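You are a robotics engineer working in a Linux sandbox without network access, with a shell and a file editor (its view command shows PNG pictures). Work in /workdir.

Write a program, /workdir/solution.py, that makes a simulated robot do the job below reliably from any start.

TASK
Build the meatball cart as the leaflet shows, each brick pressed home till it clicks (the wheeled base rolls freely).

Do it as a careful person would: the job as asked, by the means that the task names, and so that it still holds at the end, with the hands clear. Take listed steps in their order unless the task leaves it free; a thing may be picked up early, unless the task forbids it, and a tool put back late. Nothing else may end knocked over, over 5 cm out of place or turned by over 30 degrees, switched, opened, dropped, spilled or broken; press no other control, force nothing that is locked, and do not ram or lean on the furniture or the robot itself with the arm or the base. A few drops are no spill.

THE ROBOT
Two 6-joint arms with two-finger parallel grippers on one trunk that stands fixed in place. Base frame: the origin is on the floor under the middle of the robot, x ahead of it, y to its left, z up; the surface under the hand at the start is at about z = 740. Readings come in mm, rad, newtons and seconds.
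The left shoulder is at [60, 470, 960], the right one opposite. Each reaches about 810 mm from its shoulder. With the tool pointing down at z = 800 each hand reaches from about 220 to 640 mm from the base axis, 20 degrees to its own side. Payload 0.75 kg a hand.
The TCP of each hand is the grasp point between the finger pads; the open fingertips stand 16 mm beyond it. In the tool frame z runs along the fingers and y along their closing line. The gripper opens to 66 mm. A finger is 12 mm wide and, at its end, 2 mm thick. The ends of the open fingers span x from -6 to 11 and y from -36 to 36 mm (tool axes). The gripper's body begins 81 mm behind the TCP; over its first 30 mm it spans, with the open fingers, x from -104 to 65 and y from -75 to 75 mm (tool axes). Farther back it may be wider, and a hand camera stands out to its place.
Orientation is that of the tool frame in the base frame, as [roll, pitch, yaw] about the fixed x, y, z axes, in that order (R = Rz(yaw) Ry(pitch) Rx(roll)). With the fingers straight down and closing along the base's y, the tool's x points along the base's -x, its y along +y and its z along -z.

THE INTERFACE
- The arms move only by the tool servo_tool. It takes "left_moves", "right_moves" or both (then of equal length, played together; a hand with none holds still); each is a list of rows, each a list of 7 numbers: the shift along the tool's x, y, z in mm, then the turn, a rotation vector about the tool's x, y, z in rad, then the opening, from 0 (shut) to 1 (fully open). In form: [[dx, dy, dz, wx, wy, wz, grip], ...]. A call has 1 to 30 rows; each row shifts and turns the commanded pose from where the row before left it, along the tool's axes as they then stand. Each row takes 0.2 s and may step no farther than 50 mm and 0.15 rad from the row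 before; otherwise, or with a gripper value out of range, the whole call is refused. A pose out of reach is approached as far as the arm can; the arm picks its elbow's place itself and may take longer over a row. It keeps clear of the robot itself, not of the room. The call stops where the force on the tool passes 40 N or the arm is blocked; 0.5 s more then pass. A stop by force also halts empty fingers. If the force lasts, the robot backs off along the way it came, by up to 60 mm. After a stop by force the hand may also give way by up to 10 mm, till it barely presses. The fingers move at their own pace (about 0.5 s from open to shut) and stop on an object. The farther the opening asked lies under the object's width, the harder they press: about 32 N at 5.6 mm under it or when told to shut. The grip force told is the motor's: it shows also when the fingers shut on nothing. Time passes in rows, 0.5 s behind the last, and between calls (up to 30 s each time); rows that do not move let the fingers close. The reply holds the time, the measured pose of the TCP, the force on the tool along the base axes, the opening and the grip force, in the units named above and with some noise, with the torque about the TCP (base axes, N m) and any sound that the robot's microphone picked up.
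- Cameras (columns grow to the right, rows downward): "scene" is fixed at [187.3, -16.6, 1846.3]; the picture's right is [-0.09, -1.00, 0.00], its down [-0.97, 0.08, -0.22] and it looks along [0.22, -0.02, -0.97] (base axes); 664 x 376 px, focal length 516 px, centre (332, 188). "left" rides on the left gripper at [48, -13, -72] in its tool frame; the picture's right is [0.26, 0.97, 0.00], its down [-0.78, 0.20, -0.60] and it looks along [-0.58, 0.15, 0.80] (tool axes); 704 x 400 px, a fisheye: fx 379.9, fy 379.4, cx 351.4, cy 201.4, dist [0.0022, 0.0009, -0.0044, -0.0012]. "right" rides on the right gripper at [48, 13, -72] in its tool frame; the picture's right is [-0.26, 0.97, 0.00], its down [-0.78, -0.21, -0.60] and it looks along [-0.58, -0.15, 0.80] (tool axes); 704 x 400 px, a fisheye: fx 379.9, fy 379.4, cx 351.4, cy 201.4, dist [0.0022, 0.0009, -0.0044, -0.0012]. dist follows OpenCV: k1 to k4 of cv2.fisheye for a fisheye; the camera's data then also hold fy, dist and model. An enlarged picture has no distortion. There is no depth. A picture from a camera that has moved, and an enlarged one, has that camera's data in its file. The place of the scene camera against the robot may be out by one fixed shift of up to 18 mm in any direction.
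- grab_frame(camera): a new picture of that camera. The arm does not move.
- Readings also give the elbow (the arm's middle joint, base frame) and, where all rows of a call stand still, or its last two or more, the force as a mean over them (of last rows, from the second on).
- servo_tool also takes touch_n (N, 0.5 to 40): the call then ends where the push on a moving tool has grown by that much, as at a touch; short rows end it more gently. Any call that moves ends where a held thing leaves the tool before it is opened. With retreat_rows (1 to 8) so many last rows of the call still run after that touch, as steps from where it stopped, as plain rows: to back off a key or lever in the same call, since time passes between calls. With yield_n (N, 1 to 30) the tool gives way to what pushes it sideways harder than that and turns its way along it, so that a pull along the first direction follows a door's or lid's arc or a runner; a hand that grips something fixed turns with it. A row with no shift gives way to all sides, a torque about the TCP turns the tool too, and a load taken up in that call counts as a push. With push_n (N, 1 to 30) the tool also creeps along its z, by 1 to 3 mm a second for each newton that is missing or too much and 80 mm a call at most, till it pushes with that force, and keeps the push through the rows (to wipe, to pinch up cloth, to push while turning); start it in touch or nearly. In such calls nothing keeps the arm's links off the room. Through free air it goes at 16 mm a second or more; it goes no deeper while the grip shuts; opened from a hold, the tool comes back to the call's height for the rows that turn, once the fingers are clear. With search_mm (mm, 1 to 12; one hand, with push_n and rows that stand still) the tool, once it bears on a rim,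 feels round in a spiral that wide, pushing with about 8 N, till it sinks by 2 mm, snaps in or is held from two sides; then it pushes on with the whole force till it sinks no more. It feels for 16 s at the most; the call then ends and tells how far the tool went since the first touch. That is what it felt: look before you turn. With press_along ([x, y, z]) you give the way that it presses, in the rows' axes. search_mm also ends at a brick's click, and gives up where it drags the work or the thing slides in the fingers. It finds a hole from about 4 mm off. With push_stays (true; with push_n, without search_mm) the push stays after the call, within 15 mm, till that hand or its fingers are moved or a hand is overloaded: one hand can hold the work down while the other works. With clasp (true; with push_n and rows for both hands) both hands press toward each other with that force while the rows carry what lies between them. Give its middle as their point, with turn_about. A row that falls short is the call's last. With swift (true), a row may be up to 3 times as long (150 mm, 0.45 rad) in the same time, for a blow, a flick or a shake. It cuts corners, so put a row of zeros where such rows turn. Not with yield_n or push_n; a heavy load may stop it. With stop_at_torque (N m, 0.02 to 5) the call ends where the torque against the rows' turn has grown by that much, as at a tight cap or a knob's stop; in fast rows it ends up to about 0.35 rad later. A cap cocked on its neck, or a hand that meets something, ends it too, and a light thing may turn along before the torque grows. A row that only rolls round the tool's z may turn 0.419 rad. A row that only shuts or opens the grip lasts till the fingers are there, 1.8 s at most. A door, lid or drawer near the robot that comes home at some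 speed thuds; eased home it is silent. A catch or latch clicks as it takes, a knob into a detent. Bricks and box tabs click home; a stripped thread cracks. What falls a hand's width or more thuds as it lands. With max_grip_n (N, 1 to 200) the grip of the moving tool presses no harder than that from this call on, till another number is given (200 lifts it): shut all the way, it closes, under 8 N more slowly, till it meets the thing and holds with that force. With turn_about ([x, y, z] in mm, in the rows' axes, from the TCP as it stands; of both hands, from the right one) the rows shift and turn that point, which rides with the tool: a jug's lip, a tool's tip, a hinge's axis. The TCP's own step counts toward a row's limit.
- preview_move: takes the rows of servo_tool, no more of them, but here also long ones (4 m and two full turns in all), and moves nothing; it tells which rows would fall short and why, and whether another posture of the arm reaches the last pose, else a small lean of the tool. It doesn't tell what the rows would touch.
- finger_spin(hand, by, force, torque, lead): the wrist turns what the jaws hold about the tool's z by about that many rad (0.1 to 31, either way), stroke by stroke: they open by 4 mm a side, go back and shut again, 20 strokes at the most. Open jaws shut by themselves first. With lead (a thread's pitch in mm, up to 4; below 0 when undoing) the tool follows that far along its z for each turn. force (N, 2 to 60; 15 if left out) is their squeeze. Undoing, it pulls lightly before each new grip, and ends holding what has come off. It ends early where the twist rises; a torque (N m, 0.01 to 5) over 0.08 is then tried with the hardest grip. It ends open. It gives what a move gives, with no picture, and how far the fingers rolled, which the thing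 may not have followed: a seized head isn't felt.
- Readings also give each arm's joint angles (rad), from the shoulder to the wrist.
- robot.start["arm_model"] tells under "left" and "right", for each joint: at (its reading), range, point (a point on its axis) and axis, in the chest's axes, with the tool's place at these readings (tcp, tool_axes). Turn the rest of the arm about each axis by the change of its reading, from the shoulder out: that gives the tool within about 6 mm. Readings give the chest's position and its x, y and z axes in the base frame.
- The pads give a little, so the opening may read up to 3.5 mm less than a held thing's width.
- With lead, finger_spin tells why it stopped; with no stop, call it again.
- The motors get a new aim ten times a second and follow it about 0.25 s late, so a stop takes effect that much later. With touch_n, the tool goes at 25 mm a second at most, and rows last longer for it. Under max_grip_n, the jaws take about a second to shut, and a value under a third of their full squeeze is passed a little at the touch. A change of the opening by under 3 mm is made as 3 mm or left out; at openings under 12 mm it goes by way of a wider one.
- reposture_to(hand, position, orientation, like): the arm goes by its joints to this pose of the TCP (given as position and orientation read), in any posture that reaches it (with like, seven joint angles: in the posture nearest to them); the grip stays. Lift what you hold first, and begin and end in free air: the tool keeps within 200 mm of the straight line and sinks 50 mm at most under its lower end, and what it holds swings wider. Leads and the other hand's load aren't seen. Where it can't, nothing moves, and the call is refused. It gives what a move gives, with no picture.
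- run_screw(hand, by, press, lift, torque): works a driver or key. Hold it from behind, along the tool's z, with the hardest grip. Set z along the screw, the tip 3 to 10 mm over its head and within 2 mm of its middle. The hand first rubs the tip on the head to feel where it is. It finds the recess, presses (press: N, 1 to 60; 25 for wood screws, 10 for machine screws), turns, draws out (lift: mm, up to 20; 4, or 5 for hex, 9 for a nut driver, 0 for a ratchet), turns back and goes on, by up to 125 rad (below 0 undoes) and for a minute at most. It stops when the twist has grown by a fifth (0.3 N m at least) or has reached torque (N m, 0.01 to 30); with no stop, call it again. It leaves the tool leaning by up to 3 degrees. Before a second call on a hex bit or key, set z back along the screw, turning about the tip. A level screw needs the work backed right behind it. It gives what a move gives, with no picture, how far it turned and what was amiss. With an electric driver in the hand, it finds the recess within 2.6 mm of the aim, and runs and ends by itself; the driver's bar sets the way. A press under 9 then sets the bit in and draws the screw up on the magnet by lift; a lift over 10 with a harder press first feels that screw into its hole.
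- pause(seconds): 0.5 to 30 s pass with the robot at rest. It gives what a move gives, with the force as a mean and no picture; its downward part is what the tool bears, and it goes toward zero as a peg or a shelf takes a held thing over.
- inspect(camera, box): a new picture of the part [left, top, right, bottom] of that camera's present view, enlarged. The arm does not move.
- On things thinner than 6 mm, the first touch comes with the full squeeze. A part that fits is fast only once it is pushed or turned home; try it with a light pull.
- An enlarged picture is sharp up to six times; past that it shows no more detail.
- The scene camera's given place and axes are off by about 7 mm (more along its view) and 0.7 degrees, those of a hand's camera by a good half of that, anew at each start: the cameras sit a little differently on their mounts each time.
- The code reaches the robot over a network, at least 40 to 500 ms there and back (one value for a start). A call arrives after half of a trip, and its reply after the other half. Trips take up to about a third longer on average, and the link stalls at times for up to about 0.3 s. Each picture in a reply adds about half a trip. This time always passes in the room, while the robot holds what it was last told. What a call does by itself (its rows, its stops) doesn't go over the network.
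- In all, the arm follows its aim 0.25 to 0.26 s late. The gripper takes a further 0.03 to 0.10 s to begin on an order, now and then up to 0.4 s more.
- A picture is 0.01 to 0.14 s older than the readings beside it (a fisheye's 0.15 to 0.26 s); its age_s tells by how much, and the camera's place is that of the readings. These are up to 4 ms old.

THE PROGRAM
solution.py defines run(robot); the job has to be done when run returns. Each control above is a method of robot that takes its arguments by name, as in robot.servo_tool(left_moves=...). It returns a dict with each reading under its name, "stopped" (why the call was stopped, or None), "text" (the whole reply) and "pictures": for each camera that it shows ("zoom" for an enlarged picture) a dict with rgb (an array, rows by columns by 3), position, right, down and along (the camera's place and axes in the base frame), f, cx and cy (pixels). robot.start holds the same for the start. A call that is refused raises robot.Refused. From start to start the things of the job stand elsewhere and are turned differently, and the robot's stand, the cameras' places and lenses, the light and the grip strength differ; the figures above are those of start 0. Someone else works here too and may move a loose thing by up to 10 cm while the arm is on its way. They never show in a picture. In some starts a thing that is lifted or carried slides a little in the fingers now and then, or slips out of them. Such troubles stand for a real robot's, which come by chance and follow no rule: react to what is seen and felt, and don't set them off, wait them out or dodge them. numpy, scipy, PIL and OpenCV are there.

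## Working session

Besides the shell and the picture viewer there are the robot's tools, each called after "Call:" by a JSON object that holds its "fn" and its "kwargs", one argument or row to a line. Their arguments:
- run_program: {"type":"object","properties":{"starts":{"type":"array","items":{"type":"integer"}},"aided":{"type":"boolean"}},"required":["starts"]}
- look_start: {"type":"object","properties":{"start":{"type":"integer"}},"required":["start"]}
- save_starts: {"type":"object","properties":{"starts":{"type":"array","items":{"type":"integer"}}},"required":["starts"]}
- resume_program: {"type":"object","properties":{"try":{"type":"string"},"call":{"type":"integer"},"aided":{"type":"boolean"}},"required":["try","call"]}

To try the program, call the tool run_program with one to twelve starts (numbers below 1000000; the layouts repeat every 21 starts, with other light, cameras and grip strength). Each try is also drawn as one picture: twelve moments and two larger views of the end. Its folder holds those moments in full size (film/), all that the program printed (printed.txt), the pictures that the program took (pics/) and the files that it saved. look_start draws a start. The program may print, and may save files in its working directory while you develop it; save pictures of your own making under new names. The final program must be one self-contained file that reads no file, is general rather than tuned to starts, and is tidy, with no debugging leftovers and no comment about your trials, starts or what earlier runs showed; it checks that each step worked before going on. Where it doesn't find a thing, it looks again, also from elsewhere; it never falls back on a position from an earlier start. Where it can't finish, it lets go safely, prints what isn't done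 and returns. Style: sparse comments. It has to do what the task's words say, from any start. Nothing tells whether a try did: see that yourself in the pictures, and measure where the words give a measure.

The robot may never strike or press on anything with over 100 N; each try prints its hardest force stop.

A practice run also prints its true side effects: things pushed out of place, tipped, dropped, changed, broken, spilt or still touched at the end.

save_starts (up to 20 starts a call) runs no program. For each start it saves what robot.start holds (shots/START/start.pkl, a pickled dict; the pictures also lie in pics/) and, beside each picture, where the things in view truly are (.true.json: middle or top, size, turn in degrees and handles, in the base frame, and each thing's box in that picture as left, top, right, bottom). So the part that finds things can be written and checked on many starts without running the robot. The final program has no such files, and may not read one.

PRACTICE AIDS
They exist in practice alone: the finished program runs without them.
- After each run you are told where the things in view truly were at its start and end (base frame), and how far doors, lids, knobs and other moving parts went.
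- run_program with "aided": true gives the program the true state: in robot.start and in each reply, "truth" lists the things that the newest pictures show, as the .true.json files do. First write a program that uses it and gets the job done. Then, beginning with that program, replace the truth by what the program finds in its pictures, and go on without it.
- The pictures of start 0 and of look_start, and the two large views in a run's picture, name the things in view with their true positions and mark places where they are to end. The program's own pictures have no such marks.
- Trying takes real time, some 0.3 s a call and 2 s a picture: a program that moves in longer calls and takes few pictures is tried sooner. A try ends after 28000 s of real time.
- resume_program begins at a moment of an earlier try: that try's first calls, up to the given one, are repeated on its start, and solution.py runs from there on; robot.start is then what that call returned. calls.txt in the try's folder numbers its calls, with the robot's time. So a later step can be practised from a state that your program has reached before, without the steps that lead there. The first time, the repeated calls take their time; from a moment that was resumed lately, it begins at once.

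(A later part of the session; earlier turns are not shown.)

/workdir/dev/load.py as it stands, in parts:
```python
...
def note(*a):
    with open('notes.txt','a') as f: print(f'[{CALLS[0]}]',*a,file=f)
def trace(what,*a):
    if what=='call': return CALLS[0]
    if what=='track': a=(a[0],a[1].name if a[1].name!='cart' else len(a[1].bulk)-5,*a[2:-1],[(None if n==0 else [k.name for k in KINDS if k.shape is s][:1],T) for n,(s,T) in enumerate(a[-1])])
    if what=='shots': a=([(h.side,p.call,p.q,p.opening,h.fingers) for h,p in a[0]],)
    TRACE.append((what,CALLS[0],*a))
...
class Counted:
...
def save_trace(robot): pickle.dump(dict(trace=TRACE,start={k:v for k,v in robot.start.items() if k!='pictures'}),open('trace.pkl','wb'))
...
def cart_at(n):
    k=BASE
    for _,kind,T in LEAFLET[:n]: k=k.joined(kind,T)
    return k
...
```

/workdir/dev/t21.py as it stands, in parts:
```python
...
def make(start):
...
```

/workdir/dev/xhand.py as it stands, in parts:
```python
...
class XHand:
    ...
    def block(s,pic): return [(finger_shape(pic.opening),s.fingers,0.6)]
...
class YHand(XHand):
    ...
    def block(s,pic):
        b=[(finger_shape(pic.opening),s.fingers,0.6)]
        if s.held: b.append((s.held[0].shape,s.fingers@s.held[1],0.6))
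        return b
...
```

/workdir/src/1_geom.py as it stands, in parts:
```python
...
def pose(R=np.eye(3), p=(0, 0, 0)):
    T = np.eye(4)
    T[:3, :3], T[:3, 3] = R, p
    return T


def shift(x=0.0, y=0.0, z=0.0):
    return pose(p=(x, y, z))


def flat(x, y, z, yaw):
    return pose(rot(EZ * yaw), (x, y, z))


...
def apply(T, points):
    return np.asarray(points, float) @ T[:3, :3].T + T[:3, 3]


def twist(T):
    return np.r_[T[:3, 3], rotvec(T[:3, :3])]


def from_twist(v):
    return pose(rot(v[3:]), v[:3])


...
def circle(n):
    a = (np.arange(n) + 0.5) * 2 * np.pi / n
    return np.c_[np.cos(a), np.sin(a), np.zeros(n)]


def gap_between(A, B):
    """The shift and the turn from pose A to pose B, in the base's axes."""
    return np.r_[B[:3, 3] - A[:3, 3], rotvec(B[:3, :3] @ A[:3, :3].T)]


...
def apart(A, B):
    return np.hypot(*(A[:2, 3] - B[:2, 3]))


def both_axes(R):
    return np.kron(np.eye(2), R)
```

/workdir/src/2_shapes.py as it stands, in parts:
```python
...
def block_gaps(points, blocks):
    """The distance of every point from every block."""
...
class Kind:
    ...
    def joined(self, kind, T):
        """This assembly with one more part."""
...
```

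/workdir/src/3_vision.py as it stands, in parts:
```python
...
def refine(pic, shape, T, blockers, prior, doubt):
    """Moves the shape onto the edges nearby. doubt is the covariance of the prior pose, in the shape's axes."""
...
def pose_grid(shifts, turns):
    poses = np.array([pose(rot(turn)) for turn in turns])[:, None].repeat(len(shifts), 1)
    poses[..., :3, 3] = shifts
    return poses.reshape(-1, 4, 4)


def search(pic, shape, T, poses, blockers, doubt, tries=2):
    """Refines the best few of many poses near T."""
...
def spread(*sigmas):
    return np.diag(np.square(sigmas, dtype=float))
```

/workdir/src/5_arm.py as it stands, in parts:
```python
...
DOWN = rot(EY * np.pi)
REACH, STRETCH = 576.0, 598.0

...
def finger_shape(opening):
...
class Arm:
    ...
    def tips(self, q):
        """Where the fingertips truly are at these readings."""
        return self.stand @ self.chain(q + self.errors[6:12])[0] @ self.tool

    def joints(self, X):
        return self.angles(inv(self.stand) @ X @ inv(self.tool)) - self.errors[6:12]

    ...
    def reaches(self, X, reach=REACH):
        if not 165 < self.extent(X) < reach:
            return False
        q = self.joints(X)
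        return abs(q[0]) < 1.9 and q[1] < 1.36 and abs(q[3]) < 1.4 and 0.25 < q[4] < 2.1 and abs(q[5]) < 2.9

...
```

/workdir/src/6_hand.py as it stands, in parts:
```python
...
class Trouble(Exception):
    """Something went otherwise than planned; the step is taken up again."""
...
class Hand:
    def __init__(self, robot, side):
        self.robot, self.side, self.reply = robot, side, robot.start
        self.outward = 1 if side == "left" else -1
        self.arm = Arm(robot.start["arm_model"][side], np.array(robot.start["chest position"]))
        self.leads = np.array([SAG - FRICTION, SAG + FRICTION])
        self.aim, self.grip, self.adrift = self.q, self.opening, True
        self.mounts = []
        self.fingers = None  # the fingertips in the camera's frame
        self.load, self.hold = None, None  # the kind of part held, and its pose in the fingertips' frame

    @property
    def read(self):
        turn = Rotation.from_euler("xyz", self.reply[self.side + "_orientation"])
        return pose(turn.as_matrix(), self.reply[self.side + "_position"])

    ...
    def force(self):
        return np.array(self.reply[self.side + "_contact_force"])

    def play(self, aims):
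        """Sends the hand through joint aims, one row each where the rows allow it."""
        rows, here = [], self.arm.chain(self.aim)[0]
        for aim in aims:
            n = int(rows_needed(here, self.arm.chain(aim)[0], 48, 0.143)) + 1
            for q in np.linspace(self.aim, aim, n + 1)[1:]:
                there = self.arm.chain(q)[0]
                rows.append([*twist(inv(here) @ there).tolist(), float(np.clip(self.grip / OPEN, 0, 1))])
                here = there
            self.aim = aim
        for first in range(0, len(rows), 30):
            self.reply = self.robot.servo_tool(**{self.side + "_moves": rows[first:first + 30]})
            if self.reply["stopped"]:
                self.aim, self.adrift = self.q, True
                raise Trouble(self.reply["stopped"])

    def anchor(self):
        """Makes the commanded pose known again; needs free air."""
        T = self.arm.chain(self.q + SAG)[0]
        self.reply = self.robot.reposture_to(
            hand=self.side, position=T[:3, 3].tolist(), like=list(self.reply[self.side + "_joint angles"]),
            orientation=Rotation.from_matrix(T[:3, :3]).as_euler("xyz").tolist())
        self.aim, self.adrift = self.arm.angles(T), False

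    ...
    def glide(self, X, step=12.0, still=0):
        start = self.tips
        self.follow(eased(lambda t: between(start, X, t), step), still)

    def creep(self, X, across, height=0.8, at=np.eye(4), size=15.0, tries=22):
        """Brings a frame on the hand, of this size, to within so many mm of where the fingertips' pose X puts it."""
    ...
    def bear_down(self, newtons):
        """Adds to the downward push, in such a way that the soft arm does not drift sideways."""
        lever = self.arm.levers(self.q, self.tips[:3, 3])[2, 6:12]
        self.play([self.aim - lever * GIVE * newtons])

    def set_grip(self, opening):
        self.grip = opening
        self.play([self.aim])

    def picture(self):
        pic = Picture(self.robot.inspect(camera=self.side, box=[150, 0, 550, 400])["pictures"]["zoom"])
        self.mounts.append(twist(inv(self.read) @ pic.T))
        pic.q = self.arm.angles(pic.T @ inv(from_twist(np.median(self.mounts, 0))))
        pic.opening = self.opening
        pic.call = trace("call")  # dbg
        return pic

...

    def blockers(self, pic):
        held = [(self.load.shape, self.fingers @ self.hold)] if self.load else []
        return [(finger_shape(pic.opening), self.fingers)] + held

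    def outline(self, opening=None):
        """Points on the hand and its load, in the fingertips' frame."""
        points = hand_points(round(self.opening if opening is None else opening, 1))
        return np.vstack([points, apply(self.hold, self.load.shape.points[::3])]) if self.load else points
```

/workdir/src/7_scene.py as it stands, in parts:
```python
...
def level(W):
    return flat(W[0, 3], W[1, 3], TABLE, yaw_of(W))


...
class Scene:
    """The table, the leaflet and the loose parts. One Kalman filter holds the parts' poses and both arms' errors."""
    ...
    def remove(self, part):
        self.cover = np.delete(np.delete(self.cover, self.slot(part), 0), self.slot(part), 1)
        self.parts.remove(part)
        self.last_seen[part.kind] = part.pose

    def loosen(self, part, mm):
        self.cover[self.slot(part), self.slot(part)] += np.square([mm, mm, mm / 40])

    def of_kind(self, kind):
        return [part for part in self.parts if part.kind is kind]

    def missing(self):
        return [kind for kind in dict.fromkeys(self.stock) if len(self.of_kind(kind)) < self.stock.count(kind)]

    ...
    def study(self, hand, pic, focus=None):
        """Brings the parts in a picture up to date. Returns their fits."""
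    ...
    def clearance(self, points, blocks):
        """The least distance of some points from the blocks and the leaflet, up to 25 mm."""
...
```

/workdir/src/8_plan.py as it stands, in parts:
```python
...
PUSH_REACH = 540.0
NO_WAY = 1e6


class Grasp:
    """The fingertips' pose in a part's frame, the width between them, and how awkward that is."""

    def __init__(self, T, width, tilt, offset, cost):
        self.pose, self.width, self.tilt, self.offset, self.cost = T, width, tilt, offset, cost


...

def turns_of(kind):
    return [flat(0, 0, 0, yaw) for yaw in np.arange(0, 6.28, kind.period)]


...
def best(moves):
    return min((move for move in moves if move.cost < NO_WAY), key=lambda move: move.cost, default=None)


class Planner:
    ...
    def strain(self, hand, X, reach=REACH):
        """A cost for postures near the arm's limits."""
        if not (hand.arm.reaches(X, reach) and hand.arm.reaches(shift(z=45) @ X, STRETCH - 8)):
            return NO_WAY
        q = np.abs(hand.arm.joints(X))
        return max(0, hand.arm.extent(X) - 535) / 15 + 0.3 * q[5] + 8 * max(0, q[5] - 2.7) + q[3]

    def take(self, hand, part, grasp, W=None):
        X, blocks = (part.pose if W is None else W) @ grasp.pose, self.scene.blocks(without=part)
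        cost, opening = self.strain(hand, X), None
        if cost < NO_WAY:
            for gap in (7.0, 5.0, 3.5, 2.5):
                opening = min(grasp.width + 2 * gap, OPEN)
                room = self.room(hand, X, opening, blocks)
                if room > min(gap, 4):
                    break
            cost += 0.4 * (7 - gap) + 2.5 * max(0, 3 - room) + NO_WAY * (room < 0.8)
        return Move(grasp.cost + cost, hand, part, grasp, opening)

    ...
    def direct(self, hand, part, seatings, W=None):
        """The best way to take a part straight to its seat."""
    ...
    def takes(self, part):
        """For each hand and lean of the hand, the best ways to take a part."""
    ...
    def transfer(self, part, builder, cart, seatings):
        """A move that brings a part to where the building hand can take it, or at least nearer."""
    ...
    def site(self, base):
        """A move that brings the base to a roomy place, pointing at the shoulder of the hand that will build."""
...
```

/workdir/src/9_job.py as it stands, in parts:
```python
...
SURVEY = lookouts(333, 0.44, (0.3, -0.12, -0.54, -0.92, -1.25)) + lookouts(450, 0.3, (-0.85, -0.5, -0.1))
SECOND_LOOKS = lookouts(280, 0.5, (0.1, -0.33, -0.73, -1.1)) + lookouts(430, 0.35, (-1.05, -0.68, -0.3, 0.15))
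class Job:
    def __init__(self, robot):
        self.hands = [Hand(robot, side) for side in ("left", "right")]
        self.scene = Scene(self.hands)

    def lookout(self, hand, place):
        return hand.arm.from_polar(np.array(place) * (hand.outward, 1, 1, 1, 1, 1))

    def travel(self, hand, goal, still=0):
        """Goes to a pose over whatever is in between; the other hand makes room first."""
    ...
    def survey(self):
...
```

View /tmp/a.png

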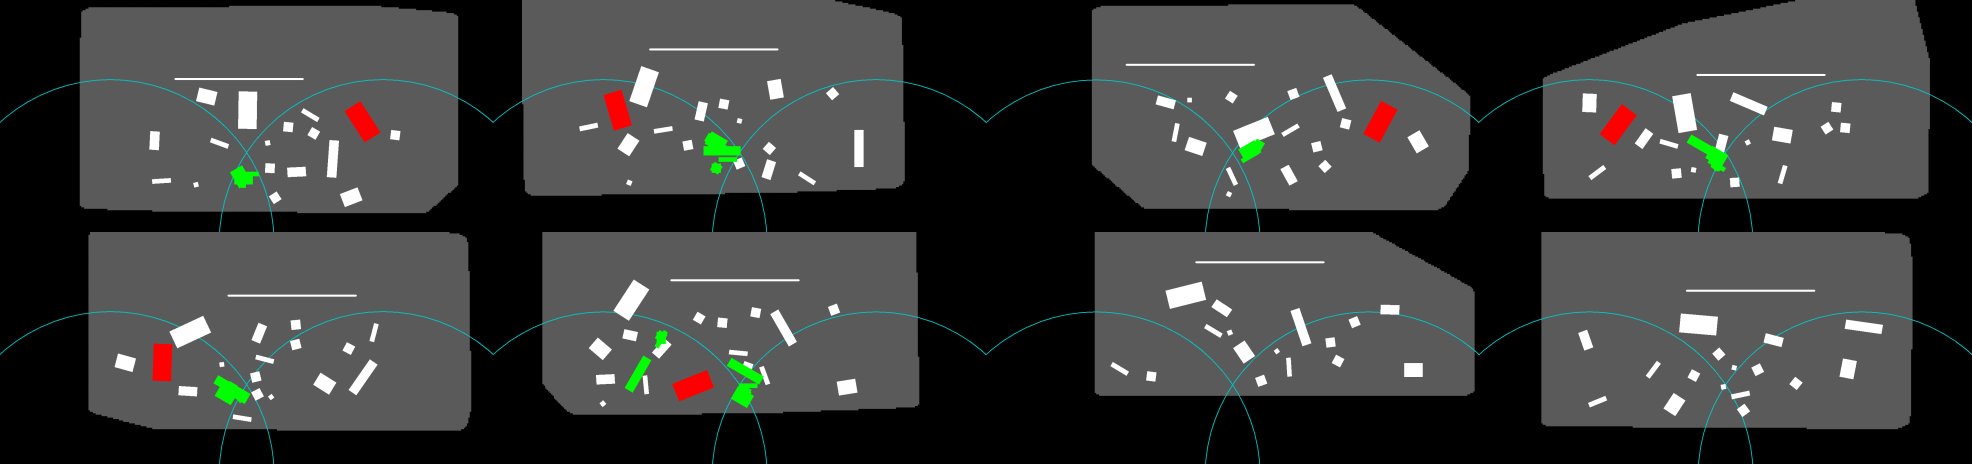

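```bash
cd /workdir; cat > dev/t22.py <<'E'
import sys
__name__='x';exec(open('/workdir/dev/t21.py').read())
REACH=588;STRETCH=603;Planner.strain.__defaults__=(588,)
for start in range(20):
    J=make(start);S=J.scene;P=Planner(S);out=[]
    for p in S.parts:
        r=min(np.hypot(*(p.pose[:2,3]-h.arm.shoulder[:2])) for h in J.hands)
        t=P.takes(p)
        if not t or t[0].cost>(20 if p.kind is BASE else 9):
            keep=S.parts;S.parts=[p];t2=P.takes(p);S.parts=keep
            out.append(f'{p.kind.name[:11]} r{r:.0f} '+(f'c{t[0].cost:.0f} t{abs(t[0].grasp.tilt)}' if t else 'NONE')+(f'(alone {t2[0].cost:.0f})' if t2 and not t else ''))
    print(start,'' if S.of_kind(BASE) else 'nobase',out,flush=True)
E
timeout 570 python3 dev/t22.py
```

```text
0  ['yellow 3x4  r606 c14 t0.28']
1  []
2  []
3  []
4  ['blue 2x4 br r650 c14 t0.62']
5  []
6  ['wheeled bas r695 NONE', 'blue 2x4 br r721 c17 t0.76', 'white 1x4 b r642 c13 t0.45']
7  []
8  ['wheeled bas r592 NONE']
9  []
10  []
11  ['wheeled bas r626 NONE', 'red 2x8 pla r696 c10 t0.76']
12  ['red 1x1 rou r675 c14 t0.45', 'window fram r646 c10 t0.76']
13  []
14  []
15  ['yellow 3x4  r632 c11 t0.62']
16  ['yellow 3x4  r684 c10 t0.62', 'yellow 3x4  r679 c18 t0.62', 'white round r717 c9 t0.76']
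17  ['yellow 3x4  r658 c10 t0.62']
18  []
19  ['blue 2x4 br r629 c12 t0.45']
```

```bash
cd /workdir; cat > dev/ed.py <<'E'
def sub(f,a,b):
    f='/workdir/src/'+f+'.py';s=open(f).read(); assert s.count(a)==1,(f,a,s.count(a)); open(f,'w').write(s.replace(a,b))
def cut(f,a,b,new):
    "replace from the start of a up to (not including) b; b=None: to the end"
    f='/workdir/src/'+f+'.py';s=open(f).read(); assert s.count(a)==1,(f,a,s.count(a));i=s.index(a);j=len(s) if b is None else s.index(b,i+1)
    open(f,'w').write(s[:i]+new+s[j:])
E
python3 - <<'E'
exec(open('/workdir/dev/ed.py').read())
sub('5_arm',"REACH, STRETCH = 576.0, 598.0","REACH, STRETCH = 584.0, 600.0")
cut('8_plan',"class Grasp:","def turns_of",'''TILTS = (0, 0.13, -0.13, 0.28, -0.28, 0.45, -0.45, 0.62, -0.62, 0.76, -0.76)


class Grasp:
    """The fingertips' pose in a part's frame, the width between them, and how awkward that is."""

    def __init__(self, frame, offset, height, tilt, width, cost):
        self.pose = frame @ shift(offset, 0, height) @ pose(rot(EY * tilt) @ DOWN)
        self.width, self.tilt, self.offset = width, tilt, offset
        self.cost = cost + 0.3 * abs(offset) + 7 * abs(tilt)


@functools.cache
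def grasps(kind):
    found = []
    overlaps = (13, 9.5, 6.5) if kind.form in ("box", "round") and kind.height > PLATE else (7 if kind is BASE else 13,)
    for yaw in np.arange(0, 6.28, {"round": np.pi / 8, "slope": np.pi}.get(kind.form, np.pi / 2)):
        length, side = kind.half if abs(np.cos(yaw)) > 0.5 else kind.half[::-1]
        most = {"round": 2, "slope": 4}.get(kind.form, length - 5)
        for offset, overlap, tilt in itertools.product((0, 2, -2, 4, -4, 6, -6, 12, -12, 20, -20), overlaps, TILTS):
            if side < 32 and abs(offset) <= most:
                height = max(kind.height - overlap, 0.8 + 5 * abs(np.sin(tilt)))
                cost = 0.35 * (13 - overlap) + 6 * (side > 30) + 2 * (side > length)
                found.append(Grasp(flat(0, 0, 0, yaw), offset, height, tilt, 2 * side, cost))
    if kind is BASE:  # across two studs that stand corner to corner
        for yaw, tilt in itertools.product(np.arange(1, 8, 2) * np.pi / 4, TILTS):
            found.append(Grasp(flat(0, 0, DECK, yaw), np.clip(-8 * tilt, -3.8, 3.8), 0.5 + 5 * abs(np.sin(tilt)), tilt,
                               PITCH * np.sqrt(2) + 2 * STUD_R, STUD_COST))
    return sorted(found, key=lambda grasp: grasp.cost)


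''')
sub('8_plan',"NO_WAY = 1e6\n\n\n","NO_WAY = 1e6\nSTUD_COST = 14\n")
sub('8_plan',"for gap in (7.0, 5.0, 3.5, 2.5):","for gap in (7.0, 5.0, 3.5, 2.5)[2 * (part.kind is BASE):]:")
sub('8_plan',"STRETCH - 8)","STRETCH - 5)")
sub('6_hand',"""        self.load, self.hold = None, None  # the kind of part held, and its pose in the fingertips' frame
""","""        self.load, self.hold = None, None  # the kind of part held, and its pose in the fingertips' frame
        self.gripped, self.width, self.clicks = None, 0.0, 0
""")
sub('6_hand',"""            if self.reply["stopped"]:
""","""            self.clicks += "click" in str(self.reply.get("heard"))
            trace("step", self.side, self.aim, self.q, self.tips, self.force, self.opening)  # dbg
            if self.reply["stopped"]:
""")
sub('6_hand',"""    def blockers(self, pic):
""",'''    def relax(self):
        self.play([self.q + self.leads.mean(0)])

    def close_on(self, kind, W, grasp):
        """Shuts the fingers on a part at pose W; the pads centre and square it."""
        off = twist(inv(W @ grasp.pose) @ self.tips) * (1, 0, 1, 0, 1, kind.form == "round")
        self.set_grip(0.0)
        self.width = grasp.width
        if not self.holding:
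            raise Trouble(f"the fingers shut to {self.opening} mm on the {kind.name}")
        self.load = kind
        self.hold = self.gripped = inv(grasp.pose @ from_twist(off))

    @property
    def holding(self):
        return self.grip == 0 and -4.5 < self.opening - self.width < 1.5

    def refit(self, pic):
        """Measures how the load sits between the fingers, where it may have slid. Tells if it was seen."""
        shape, blockers = self.load.shape, [(finger_shape(pic.opening), self.fingers)]
        axes, spin = both_axes(self.hold[:3, :3]), 0.06 if self.load.form == "round" or self.load is BASE else 0.015
        T = self.fingers @ self.gripped
        fit = refine(pic, shape, T, blockers, T, axes.T @ spread(1.0, 0.5, 0.5, 0.015, 0.015, spin) @ axes)
        slides = [(x, 0, z) for x in np.arange(-9, 9.1, 1.5) for z in np.arange(-6, 12.1, 1.5)]
        poses = self.fingers @ pose_grid(slides, np.outer(np.arange(-6, 7) * 0.06, EY)) @ self.gripped
        slid = search(pic, shape, T, poses, blockers, axes.T @ spread(3, 0.5, 3, 0.015, 0.1, spin) @ axes, 3)
        note("  held", round(fit.support, 2), round(fit.count), twist(inv(self.fingers) @ fit.T @ inv(self.gripped)) * DEG, "| slid", round(slid.support, 2), twist(inv(self.fingers) @ slid.T @ inv(self.gripped)) * DEG if slid.support > fit.support + 0.04 else "")  # dbg
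        if slid.support > max(0.5, fit.support + 0.1):
            fit, self.gripped = slid, inv(self.fingers) @ slid.T
        trace("held", pic.call, self.load.name, fit.T, fit.support)  # dbg
        if fit.support > 0.35:
            self.hold = inv(self.fingers) @ fit.T
        return fit.support > 0.35

    def blockers(self, pic):
''')
sub('9_job',"""        self.scene = Scene(self.hands)
""","""        self.scene = Scene(self.hands)
        self.planner = Planner(self.scene)
        self.builder, self.cart_kind = None, BASE
""")
open('/workdir/src/9_job.py','a').write('''
    def look(self, hand, focus=None):
        pic = hand.picture()
        if hand.load and not (hand.holding and hand.refit(pic)):
            raise Trouble(f"the {hand.load.name} is not seen in the fingers")
        fits = self.scene.study(hand, pic, focus)
        note("  look", focus.kind.name if focus else "", (round(fits[focus].support, 2), round(fits[focus].count)) if focus in fits else "not seen" if focus else "")  # dbg
        return focus in fits

    def vantage(self, hand, point, distance, roll=0.0):
        """A pose from which the hand's camera sees a point, or None."""
        camera, azimuth = inv(hand.fingers), np.arctan2(*(point - hand.arm.shoulder)[1::-1])
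        for tilt in (0.35, 0.15, 0.55, -0.05, -0.25):
            R = rot(EZ * azimuth) @ rot(EY * tilt) @ DOWN @ rot(EZ * roll)
            X = pose(R, point - R @ apply(camera, (0, -0.1 * distance, distance)))
            if hand.arm.reaches(X) and self.scene.clearance(apply(X, hand.outline()), self.scene.blocks()) > 20:
                return X

    def glance(self, point, focus=None, distance=240.0, roll=0.0):
        """Looks at a point on the table with the nearer hand."""
        for hand in sorted(self.hands, key=lambda hand: np.linalg.norm(point - hand.arm.shoulder)):
            X = self.vantage(hand, point, distance, roll)
            if X is not None:
                self.travel(hand, X, still=2)
                return self.look(hand, focus)
        return False

    def locate(self, kind):
        """The parts of a kind. Without any, looks round where one was last, then over the whole table."""
        scene = self.scene
        if kind in scene.last_seen and not scene.of_kind(kind):
            middle = level(scene.last_seen[kind])[:3, 3]
            for point in [middle, *(middle + 110 * circle(5))]:
                if not scene.of_kind(kind):
                    self.glance(point)
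        for place, hand in itertools.product(SECOND_LOOKS + SURVEY, self.hands):
            if not scene.of_kind(kind):
                self.travel(hand, self.lookout(hand, place), still=2)
                self.look(hand)
        if not scene.of_kind(kind):
            raise Trouble(f"the {kind.name} is nowhere to be seen")
        return scene.of_kind(kind)

    def confirm(self, part):
        """Looks from other sides for a part that did not show, and forgets it if it still does not."""
        for roll in (0.0, 1.2, -1.2):
            if part not in self.scene.parts or self.glance(part.pose[:3, 3], part, roll=roll):
                return
        if part in self.scene.parts:
            self.scene.remove(part)

    def pick(self, move):
        hand, part, grasp, planned = move.hand, move.part, move.grasp, move.part.pose
        note("pick", part.kind.name, hand.side, part.pose[:2, 3].round(), "cost", round(move.cost), "tilt", grasp.tilt, "off", grasp.offset, "z", grasp.pose[2, 3].round(1), "open", move.opening)  # dbg
        hand.grip = move.opening
        self.travel(hand, shift(z=max(55 - grasp.pose[2, 3], 24)) @ planned @ grasp.pose, still=2)
        if not self.look(hand, part):
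            self.confirm(part)
            raise Trouble(f"the {part.kind.name} was not where it had been")
        if apart(planned, part.pose) > 15 or self.planner.take(hand, part, grasp).cost >= NO_WAY:
            raise Trouble(f"the {part.kind.name} needs another grip")
        gap = (move.opening - grasp.width) / 2
        if gap < 4:
            hand.glide(shift(z=max(part.kind.height + STUD_H + 3 - grasp.pose[2, 3], 5)) @ part.pose @ grasp.pose, still=1)
            self.look(hand, part)
            hand.creep(shift(z=max(part.kind.height + 2 - grasp.pose[2, 3], 5)) @ part.pose @ grasp.pose, 0.25 * gap, 1.5)
        hand.glide(part.pose @ grasp.pose, 8)
        hand.creep(part.pose @ grasp.pose, 0.9, 0.6, tries=10)
        miss = gap_between(hand.tips, part.pose @ grasp.pose)
        note("  at grasp", miss * DEG, hand.force)  # dbg
        if miss[2] < -2:
            raise Trouble(f"the fingers came down on something at the {part.kind.name}")
        hand.close_on(part.kind, part.pose, grasp)
        self.scene.remove(part)
        note("  shut", hand.opening, hand.reply[hand.side + "_grip_force"])  # dbg
        hand.glide(shift(z=20) @ hand.tips, still=1)
        self.look(hand)

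    def release(self, hand, gap, rise):
        hand.relax()
        hand.set_grip(min(hand.width + 2 * gap, OPEN))
        hand.load = None
        hand.glide(shift(z=rise) @ hand.tips, 8, still=1)

    def put_down(self, hand, W):
        kind = hand.load
        note("put", kind.name, W[:2, 3].round())  # dbg
        self.travel(hand, shift(z=25) @ W @ inv(hand.hold), still=2)
        self.look(hand)
        if self.scene.clearance(apply(W, kind.shape.points), self.scene.blocks()) < 5:
            raise Trouble("the place for the " + kind.name + " is taken")
        hand.glide(shift(z=-2) @ W @ inv(hand.hold), 8)
        part = self.scene.add(kind, hand.tips @ hand.hold)
        note("  down", gap_between(hand.tips @ hand.hold, W) * DEG, hand.force)  # dbg
        self.release(hand, 3.5, max(55 + TABLE - hand.tips[2, 3], 24))
        self.look(hand, part)

    def passage(self, kind, place):
        """The height of the neighbours that a part has to slide down, and the ways that lead from them."""
        blocks = np.array([block for block in self.cart_kind.blocks if block[6] > place[2, 3] + STUD_H + 1]).reshape(-1, 7)
        foot = apply(place, kind.shape.points[kind.shape.kinds == FOOT])
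        gate, away = STUD_H, []
        for way in (EX, -EX, EY, -EY):
            met = block_gaps(foot - 2 * way, blocks).min(0) < 0
            if met.any():
                gate = max(gate, blocks[met, 6].max() - place[2, 3])
                away.append(way)
        return gate, away

    def mount(self, hand, cart, place):
        kind = hand.load
        gate, away = self.passage(kind, place)
        aside, size = 1.8 * sum(away, np.zeros(3)), np.hypot(*kind.half)

        def over(height, offset=np.zeros(3)):
            return cart.pose @ shift(*offset + EZ * height) @ place @ inv(hand.hold)

        def where():
            return twist(inv(cart.pose) @ hand.tips @ hand.hold @ inv(place) @ shift(*place[:3, 3])) - np.r_[place[:3, 3], 0, 0, 0]

        note("mount", kind.name, "gate", gate, away, "roll", hand.arm.joints(over(0))[5].round(2))  # dbg
        self.travel(hand, over(cart.kind.height + STUD_H + 12 - place[2, 3]), still=2)
        if not self.look(hand, cart):
            raise Trouble("the cart was not where it had been")
        for dither in (0, 0.5, -0.5, 1.0, -1.0):
            hand.glide(over(gate + 3.5, aside), 8, still=1)
            self.look(hand, cart)
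            note("  hover", where() * DEG)  # dbg
            if len(away) == 1:
                hand.creep(over(gate + 2, aside), 0.7, 1.5, hand.hold, size)
                hand.glide(over(STUD_H + 2.5, aside), 5, still=1)
                self.look(hand, cart)
                note("  low", where() * DEG, hand.force)  # dbg
                if where()[2] > gate - 2:
                    continue
            top = STUD_H if len(away) < 2 else gate
            hand.creep(over(top + 1.2, dither * EX), 0.3, 0.7, hand.hold, size)
            clicks = hand.clicks
            while np.linalg.norm(hand.force) < 36 and hand.clicks == clicks:
                note("    ", where() * DEG, hand.force)  # dbg
                if where()[2] > top - 1 and hand.force[2] > (24 if top == STUD_H else 14):
                    break
                hand.bear_down(2.0)
            note("    ", where() * DEG, hand.force)  # dbg
            if hand.clicks > clicks:
                break
            hand.relax()
            hand.play([hand.aim])
            self.look(hand, cart)
            note("  stuck", where() * DEG, hand.force)  # dbg
            if where()[2] < 3:
                raise SystemExit("engaged, no click")
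        else:
            raise SystemExit("no fit")
        self.cart_kind = cart.kind.joined(kind, place)
        self.scene.stock = [self.cart_kind] + self.scene.stock[1:]
        self.scene.stock.remove(kind)
        cart.pose = level(hand.tips @ hand.hold @ inv(place))
        cart.kind = self.cart_kind
        self.scene.loosen(cart, 2)
        self.release(hand, 2, 30)
        self.look(hand, cart)

    def set_up(self):
        move = self.planner.site(self.locate(BASE)[0])
        if not move:
            raise Trouble("no way to take the base")
        self.pick(move)
        self.put_down(move.hand, move.goal)
        self.builder = move.hand
        return True

    def add(self, kind, place):
        parts, cart = self.locate(kind), self.locate(self.cart_kind)[0]
        seatings = self.planner.seatings(self.builder, cart, kind, place)
        move = best(self.planner.direct(self.builder, part, seatings) for part in parts)
        if move:
            self.pick(move)
            self.mount(move.hand, cart, move.goal)
            return True
        move = best(filter(None, (self.planner.transfer(part, self.builder, cart, seatings) for part in parts)))
        if not move:
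            raise Trouble("no way to take the " + kind.name)
        self.pick(move)
        self.put_down(move.hand, move.goal)

    def recover(self):
        for hand in self.hands:
            if hand.load and hand.holding:
                raise SystemExit("loaded")
            if hand.load:
                self.scene.last_seen[hand.load], hand.load = hand.tips, None
            if hand.grip == 0:
                hand.set_grip(min(hand.opening + 8, OPEN))
            if hand.adrift or hand.tips[2, 3] < TABLE + 50:
                hand.glide(shift(z=45) @ hand.tips)
            if hand.adrift:
                hand.anchor()

    def persist(self, action, *args):
        for _ in range(8):
            try:
                if action(*args):
                    return
            except Trouble as trouble:
                note("TROUBLE", trouble)  # dbg
                self.recover()
        raise SystemExit("gave up")
''')
E
echo "DEG=np.array([1,1,1,57.3,57.3,57.3])" >> dev/load.py
cat > solution.py <<'E'
exec(open('/workdir/dev/load.py').read())
def run(robot):
    try: main(Counted(robot))
    except SystemExit as e: print('EXIT',e)
    finally: save_trace(robot)
def main(robot):
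    J=Job(robot);J.survey()
    note('missing',[k.name for k in J.scene.missing()])
    J.persist(J.set_up)
    for n,(step,kind,place) in enumerate(LEAFLET):
        J.persist(J.add,kind,place);note('DONE',n,kind.name,'cpu',round(time.process_time()))
    print('all done')
E
timeout 300 python3 dev/t21.py "[6,8,11]"; python3 - <<'E'
exec(open('/workdir/dev/load.py').read())
class F: pass
for n,(s,k,T) in enumerate(LEAFLET):
    f=F();f.cart_kind=cart_at(n);g,a=Job.passage(f,k,T)
    if a: print(n,k.name,g,a)
E
```

```text
6 left site [570. 320.] c44 t-0.76 | R15>2 NOSEAT blue 2x4 brick L14>3 R10>1 R10>6 NOSEAT yellow 3x4 plate R10>0 R10>3 L8>8 1 R7>3 L8>9 2 NOSEAT window frame R13>2 NOSEAT red sloped brick | 18s
8 left site [490. 500.] c31 t0.13 | 2 2 2 R4>1 9 13 R5>0 3 R10>2 L6>1 3 3 2 8 R7>0 | 18s
11 left site [480. 370.] c37 t0.45 | 10 R13>2 2 R8>1 9 R11>6 R8>0 R9>3 1 2 L7>3 5 2 R5>2 R10>0 | 23s
2 white 1x4 brick 19.199999999999996 [array([1., 0., 0.]), array([-1., -0., -0.])]
6 grey round brick 6.399999999999999 [array([1., 0., 0.]), array([-1., -0., -0.])]
9 orange 2x2 brick 19.200000000000003 [array([-1., -0., -0.])]
10 red 1x1 round brick 19.200000000000003 [array([-0., -1., -0.])]
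11 brown 1x1 round brick 19.200000000000003 [array([1., 0., 0.])]
12 window frame 19.200000000000003 [array([-1., -0., -0.])]
13 window frame 19.200000000000003 [array([1., 0., 0.])]
16 red sloped brick 19.200000000000003 [array([-1., -0., -0.])]
17 red sloped brick 19.200000000000003 [array([1., 0., 0.])]
```

Call:
{"fn": "run_program", "kwargs": {
  "starts": [2,6]
}}

```text
start 2: the program ran to its end; ended at 165 s after 136 calls; force stops 0; side effects: gerobak is still touched; picture: runs/013_start2/film.png
truly, at the start (base frame, mm): dark grey wheeled base middle [443.0, -74.0, 758.0], turned -68.0 degrees; blue two-by-four brick middle [296.0, -195.0, 752.0], turned -151.0 degrees; blue two-by-four brick middle [547.0, 230.0, 752.0], turned 74.0 degrees; white one-by-four brick middle [443.0, 196.0, 752.0], turned 169.0 degrees; light green round brick middle [394.0, -291.0, 752.0], turned 14.0 degrees; yellow three-by-four building plate middle [411.0, -640.0, 745.0], turned -149.0 degrees; yellow three-by-four building plate middle [395.0, 127.0, 745.0], turned 72.0 degrees; grey round brick middle [473.0, -390.0, 752.0], turned -104.0 degrees; black two-by-two building plate middle [576.0, -210.0, 745.0], turned 111.0 degrees; orange two-by-two brick middle [565.0, 4.0, 752.0], turned 146.0 degrees; white round brick middle [326.0, -319.0, 752.0], turned 134.0 degrees; red round brick middle [555.0, 148.0, 752.0], turned 0.0 degrees; brown round brick middle [230.0, 12.0, 752.0], turned -25.0 degrees; white one-by-four window frame middle [292.0, 2.0, 761.0], turned 26.0 degrees; white one-by-four window frame middle [451.0, -200.0, 761.0], turned 120.0 degrees; red two-by-eight building plate middle [579.0, -352.0, 745.0], turned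 23.0 degrees
truly, at the end (base frame, mm): dark grey wheeled base middle [481.0, -542.0, 767.0], turned 15.0 degrees; blue two-by-four brick middle [530.0, -529.0, 785.0], turned 105.0 degrees; blue two-by-four brick middle [547.0, 230.0, 752.0], turned 74.0 degrees; white one-by-four brick middle [443.0, 196.0, 752.0], turned 169.0 degrees; light green round brick middle [394.0, -291.0, 752.0], turned 14.0 degrees; yellow three-by-four building plate middle [411.0, -640.0, 745.0], turned -149.0 degrees; yellow three-by-four building plate middle [395.0, 127.0, 745.0], turned 72.0 degrees; grey round brick middle [460.0, -443.0, 752.0], turned -153.0 degrees; black two-by-two building plate middle [576.0, -210.0, 745.0], turned 111.0 degrees; orange two-by-two brick middle [565.0, 4.0, 752.0], turned 146.0 degrees; white round brick middle [326.0, -319.0, 752.0], turned 134.0 degrees; red round brick middle [555.0, 148.0, 752.0], turned 0.0 degrees; brown round brick middle [230.0, 12.0, 752.0], turned -25.0 degrees; white one-by-four window frame middle [292.0, 2.0, 761.0], turned 26.0 degrees; white one-by-four window frame middle [456.0, -561.0, 748.0], turned -171.0 degrees; red two-by-eight building plate middle [593.0, -381.0, 745.0], turned 51.0 degrees
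EXIT engaged, no click

start 6: the program crashed; ended at 111 s after 67 calls; force stops 0; side effects: none; picture: runs/013_start6/film.png
truly, at the start (base frame, mm): dark grey wheeled base middle [682.0, 161.0, 758.0], turned -76.0 degrees; blue two-by-four brick middle [632.0, -543.0, 752.0], turned -91.0 degrees; blue two-by-four brick middle [637.0, 37.0, 752.0], turned -124.0 degrees; white one-by-four brick middle [559.0, 66.0, 752.0], turned -121.0 degrees; light green round brick middle [589.0, -421.0, 752.0], turned 22.0 degrees; yellow three-by-four building plate middle [424.0, -624.0, 745.0], turned -90.0 degrees; yellow three-by-four building plate middle [486.0, -40.0, 745.0], turned 34.0 degrees; grey round brick middle [455.0, -364.0, 752.0], turned -118.0 degrees; black two-by-two building plate middle [519.0, -338.0, 745.0], turned 7.0 degrees; orange two-by-two brick middle [402.0, 280.0, 752.0], turned 83.0 degrees; white round brick middle [387.0, -99.0, 752.0], turned -161.0 degrees; red round brick middle [489.0, -153.0, 752.0], turned 126.0 degrees; brown round brick middle [553.0, 9.0, 752.0], turned -158.0 degrees; white one-by-four window frame middle [428.0, 389.0, 761.0], turned 59.0 degrees; white one-by-four window frame middle [434.0, -195.0, 761.0], turned -176.0 degrees; red two-by-eight building plate middle [572.0, -236.0, 745.0], turned 19.0 degrees
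truly, at the end (base frame, mm): dark grey wheeled base middle [468.0, 107.0, 766.0], turned -15.0 degrees; blue two-by-four brick middle [632.0, -543.0, 752.0], turned -91.0 degrees; blue two-by-four brick middle [637.0, 37.0, 752.0], turned -124.0 degrees; white one-by-four brick middle [483.0, 45.0, 752.0], turned -80.0 degrees; light green round brick middle [589.0, -421.0, 752.0], turned 22.0 degrees; yellow three-by-four building plate middle [424.0, -624.0, 745.0], turned -90.0 degrees; yellow three-by-four building plate middle [486.0, -40.0, 745.0], turned 34.0 degrees; grey round brick middle [455.0, -364.0, 752.0], turned -118.0 degrees; black two-by-two building plate middle [519.0, -338.0, 745.0], turned 7.0 degrees; orange two-by-two brick middle [402.0, 280.0, 752.0], turned 83.0 degrees; white round brick middle [387.0, -99.0, 752.0], turned -161.0 degrees; red round brick middle [489.0, -153.0, 752.0], turned 126.0 degrees; brown round brick middle [553.0, 9.0, 752.0], turned -158.0 degrees; white one-by-four window frame middle [428.0, 389.0, 761.0], turned 59.0 degrees; white one-by-four window frame middle [434.0, -195.0, 761.0], turned -176.0 degrees; red two-by-eight building plate middle [572.0, -236.0, 745.0], turned 19.0 degrees
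Traceback (most recent call last):
  File "solution.py", line 3, in run
    try: main(Counted(robot))
         ~~~~^^^^^^^^^^^^^^^^
  File "solution.py", line 11, in main
    J.persist(J.add,kind,place);note('DONE',n,kind.name,'cpu',round(time.process_time()))
    ~~~~~~~~~^^^^^^^^^^^^^^^^^^
  File "/workdir/src/9_job.py", line 257, in persist
    if action(*args):
       ~~~~~~^^^^^^^
  File "/workdir/src/9_job.py", line 235, in add
    move = best(filter(None, (self.planner.transfer(part, self.builder, cart, seatings) for part in parts)))
  File "/workdir/src/8_plan.py", line 51, in best
    return min((move for move in moves if move.cost < NO_WAY), key=lambda move: move.cost, default=None)
  File "/workdir/src/8_plan.py", line 51, in <genexpr>
    return min((move for move in moves if move.cost < NO_WAY), key=lambda move: move.cost, default=None)
                                 ^^^^^
  File "/workdir/src/9_job.py", line 235, in <genexpr>
    move = best(filter(None, (self.planner.transfer(part, self.builder, cart, seatings) for part in parts)))
                              ~~~~~~~~~~~~~~~~~~~~~^^^^^^^^^^^^^^^^^^^^^^^^^^^^^^^^^^^^
  File "/workdir/src/8_plan.py", line 162, in transfer
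    moves = [self.set_down(take, spots, costs, lambda spot: np.arange(12) * np.pi / 6, judge, 8) for take in self.takes(part)]
             ~~~~~~~~~~~~~^^^^^^^^^^^^^^^^^^^^^^^^^^^^^^^^^^^^^^^^^^^^^^^^^^^^^^^^^^^^^^^^^^^^^^
  File "/workdir/src/8_plan.py", line 144, in set_down
    move.cost, move.goal = take.cost + costs[n] + strains[m] + judge(goals[m]), goals[m]
                                                               ~~~~~^^^^^^^^^^
  File "/workdir/src/8_plan.py", line 160, in judge
    return min(25.0, self.direct(builder, part, seatings, W).cost - seatings[0][0].cost - seatings[0][1])
                                                                    ~~~~~~~~^^^
IndexError: list index out of range
```

```bash
cd /workdir; cut -c1-190 runs/013_start2/notes.txt | grep -v dropped; echo; cut -c1-190 runs/013_start6/notes.txt | grep -v dropped
```

```text
[20] fingers left [0.99, 0.99, 0.98, 0.98] [ 4.3  1.3 -1.2] [0.02 0.01 0.01]
[36] fingers right [0.99, 0.99, 0.98, 0.98] [2.65 0.99 0.55] [0.   0.01 0.  ]
[36] missing []
[36] pick wheeled base right [443. -78.] cost 25 tilt 0 off 0 z 24.6 open 66.0
[38] found: red 2x8 plate [ 576. -356.] -> [ 575. -355.] 0.91 38
[38]   look wheeled base (0.75, 338)
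[40]   look wheeled base (0.75, 346)
[67]   at grasp [ 0.85  0.19 -0.02  0.03 -0.26 -0.17] [0.1 0.8 0.7]
[68]   shut 62.8 32.7
[70]   held 0.76 329 [ 0.78 -0.01  0.02 -0.16 -0.19 -0.15] | slid 0.76 
[70]   look  
[70] put wheeled base [ 490. -540.]
[72]   held 0.85 366 [ 0.87 -0.02 -0.13 -0.11  0.77 -0.17] | slid 0.85 
[72]   look  
[73]   down [-1.93  3.19 -7.51  0.31  0.49 -0.01] [ 1.1 -1.4 22.9]
[77]   look wheeled base not seen
[77] pick blue 2x4 brick right [ 295. -197.] cost 2 tilt 0 off 0 z 9.7 open 45.6
[79] gone: window frame [ 450. -204.] 79
[79]   look blue 2x4 brick (0.86, 192)
[85]   at grasp [-0.34 -0.45 -0.43 -0.2   0.26 -0.22] [ 4.6  4.6 -1.5]
[86]   shut 30.4 32.9
[88]   held 0.86 169 [-0.42  0.02  0.28 -0.27 -0.21  0.18] | slid 0.87 
[88]   look  
[88] mount blue 2x4 brick gate 4.3 [] roll 1.23
[90]   held 0.81 160 [-0.4   0.05  0.19  0.03 -0.07  0.3 ] | slid 0.82 
[90]   look wheeled base (0.69, 74)
[92]   held 0.81 159 [-0.4   0.06  0.17 -0.   -0.04  0.32] | slid 0.82 
[92]   look wheeled base not seen
[92]   hover [-2.47 -3.12  8.88 -0.27 -0.    0.29]
[114]      [ 0.54 -0.04  4.88 -0.28 -0.11 -0.1 ] [11.2 -2.3 -2.4]
[115]      [ 2.09 -0.8   3.6  -0.41 -0.28 -0.09] [10.5 -2.1 -1.1]
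[116]      [ 2.68 -1.12  3.32 -0.06 -0.52 -0.09] [ 2.  -1.1 -0.7]
[117]      [ 3.29 -1.68  3.22 -0.06 -0.58  0.03] [ 6.4 -0.7  2. ]
[118]      [ 4.57 -2.28  2.66 -0.31 -0.91  0.03] [-2.1  0.3  2.3]
[119]      [ 4.88 -2.27  2.06 -0.31 -0.91  0.03] [ 5.4 -1.   6.7]
[120]      [ 4.92 -2.24  1.75 -0.19 -0.8   0.03] [ 7.  -0.8  9.5]
[121]      [ 5.24 -2.47  1.16 -0.31 -0.91  0.03] [ 3.6 -0.7 10.1]
[122]      [ 6.48 -2.39  0.28 -0.38 -1.08 -0.08] [-1.2  0.  11.3]
[123]      [ 6.76 -2.34  0.19 -0.38 -1.2  -0.08] [-2.8 -0.2 13.2]
[124]      [ 6.7  -2.29 -0.12 -0.26 -1.09 -0.08] [ 8.8 -2.1 18.2]
[125]      [ 6.75 -2.28 -0.11 -0.26 -1.2  -0.08] [ 5.  -0.8 17.8]
[126]      [ 6.85 -2.3  -0.21 -0.26 -1.2  -0.08] [ 4.5 -1.1 20.8]
[127]      [ 6.94 -2.15 -0.62 -0.26 -1.08 -0.08] [ 3.  -1.3 21.6]
[128]      [ 8.12 -2.01 -0.8  -0.27 -1.31 -0.08] [ 8.9 -2.4 27.1]
[129]      [ 8.58 -2.01 -1.19 -0.28 -1.43 -0.08] [ 0.8 -1.2 26.8]
[130]      [ 8.53 -2.02 -1.3  -0.27 -1.31 -0.07] [10.7 -1.7 30.9]
[131]      [ 8.46 -1.96 -1.6  -0.39 -1.31 -0.07] [ 6.3 -0.9 31.2]
[132]      [ 9.63 -2.14 -1.98 -0.4  -1.49 -0.13] [ 1.  -0.1 31.9]
[133]      [10.27 -1.94 -2.16 -0.52 -1.6  -0.13] [ 6.5 -1.1 36.4]
[136]   held 0.82 168 [-0.48 -0.04 -0.58  1.01 -0.51  0.06] | slid 0.82 
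[136]   look wheeled base not seen
[136]   stuck [10.35 -2.44 -0.53 -0.05 -2.61  0.14] [ 3.2 -0.6 -0.1]

[20] fingers left [0.99, 0.98, 0.98, 0.97] [-2.66 -2.27  5.46] [0.02 0.02 0.02]
[36] fingers right [0.99, 0.99, 0.98, 0.98] [ 3.2   3.96 -7.49] [0.01 0.01 0.02]
[36] missing []
[36] pick wheeled base left [690. 156.] cost 53 tilt -0.76 off 3.8 z 35.5 open 39.027416997969524
[38]   look wheeled base (0.93, 372)
[40]   look wheeled base (0.87, 328)
[57]   at grasp [-0.18  0.81 -0.57 -0.    0.24 -0.08] [ 3.3 -2.1  5. ]
[58]   shut 31.2 27.8
[60]   held 0.86 305 [-0.51 -0.02  0.08 -0.02 -1.09 -0.22] | slid 0.88 
[60]   look  
[60] put wheeled base [470. 110.]
[62]   held 0.2 72 [-0.04  0.04  0.09 -0.03 -0.28 -0.27] | slid 0.86 [-0.68  0.02 -0.19 -0.29 -6.62 -0.04]
[62]   look  
[63]   down [-11.14   2.14 -10.34   1.47   1.83  -1.29] [-3.8  6.5 15.4]
[67]   look wheeled base not seen
```

View /workdir/runs/013_start2/film.png

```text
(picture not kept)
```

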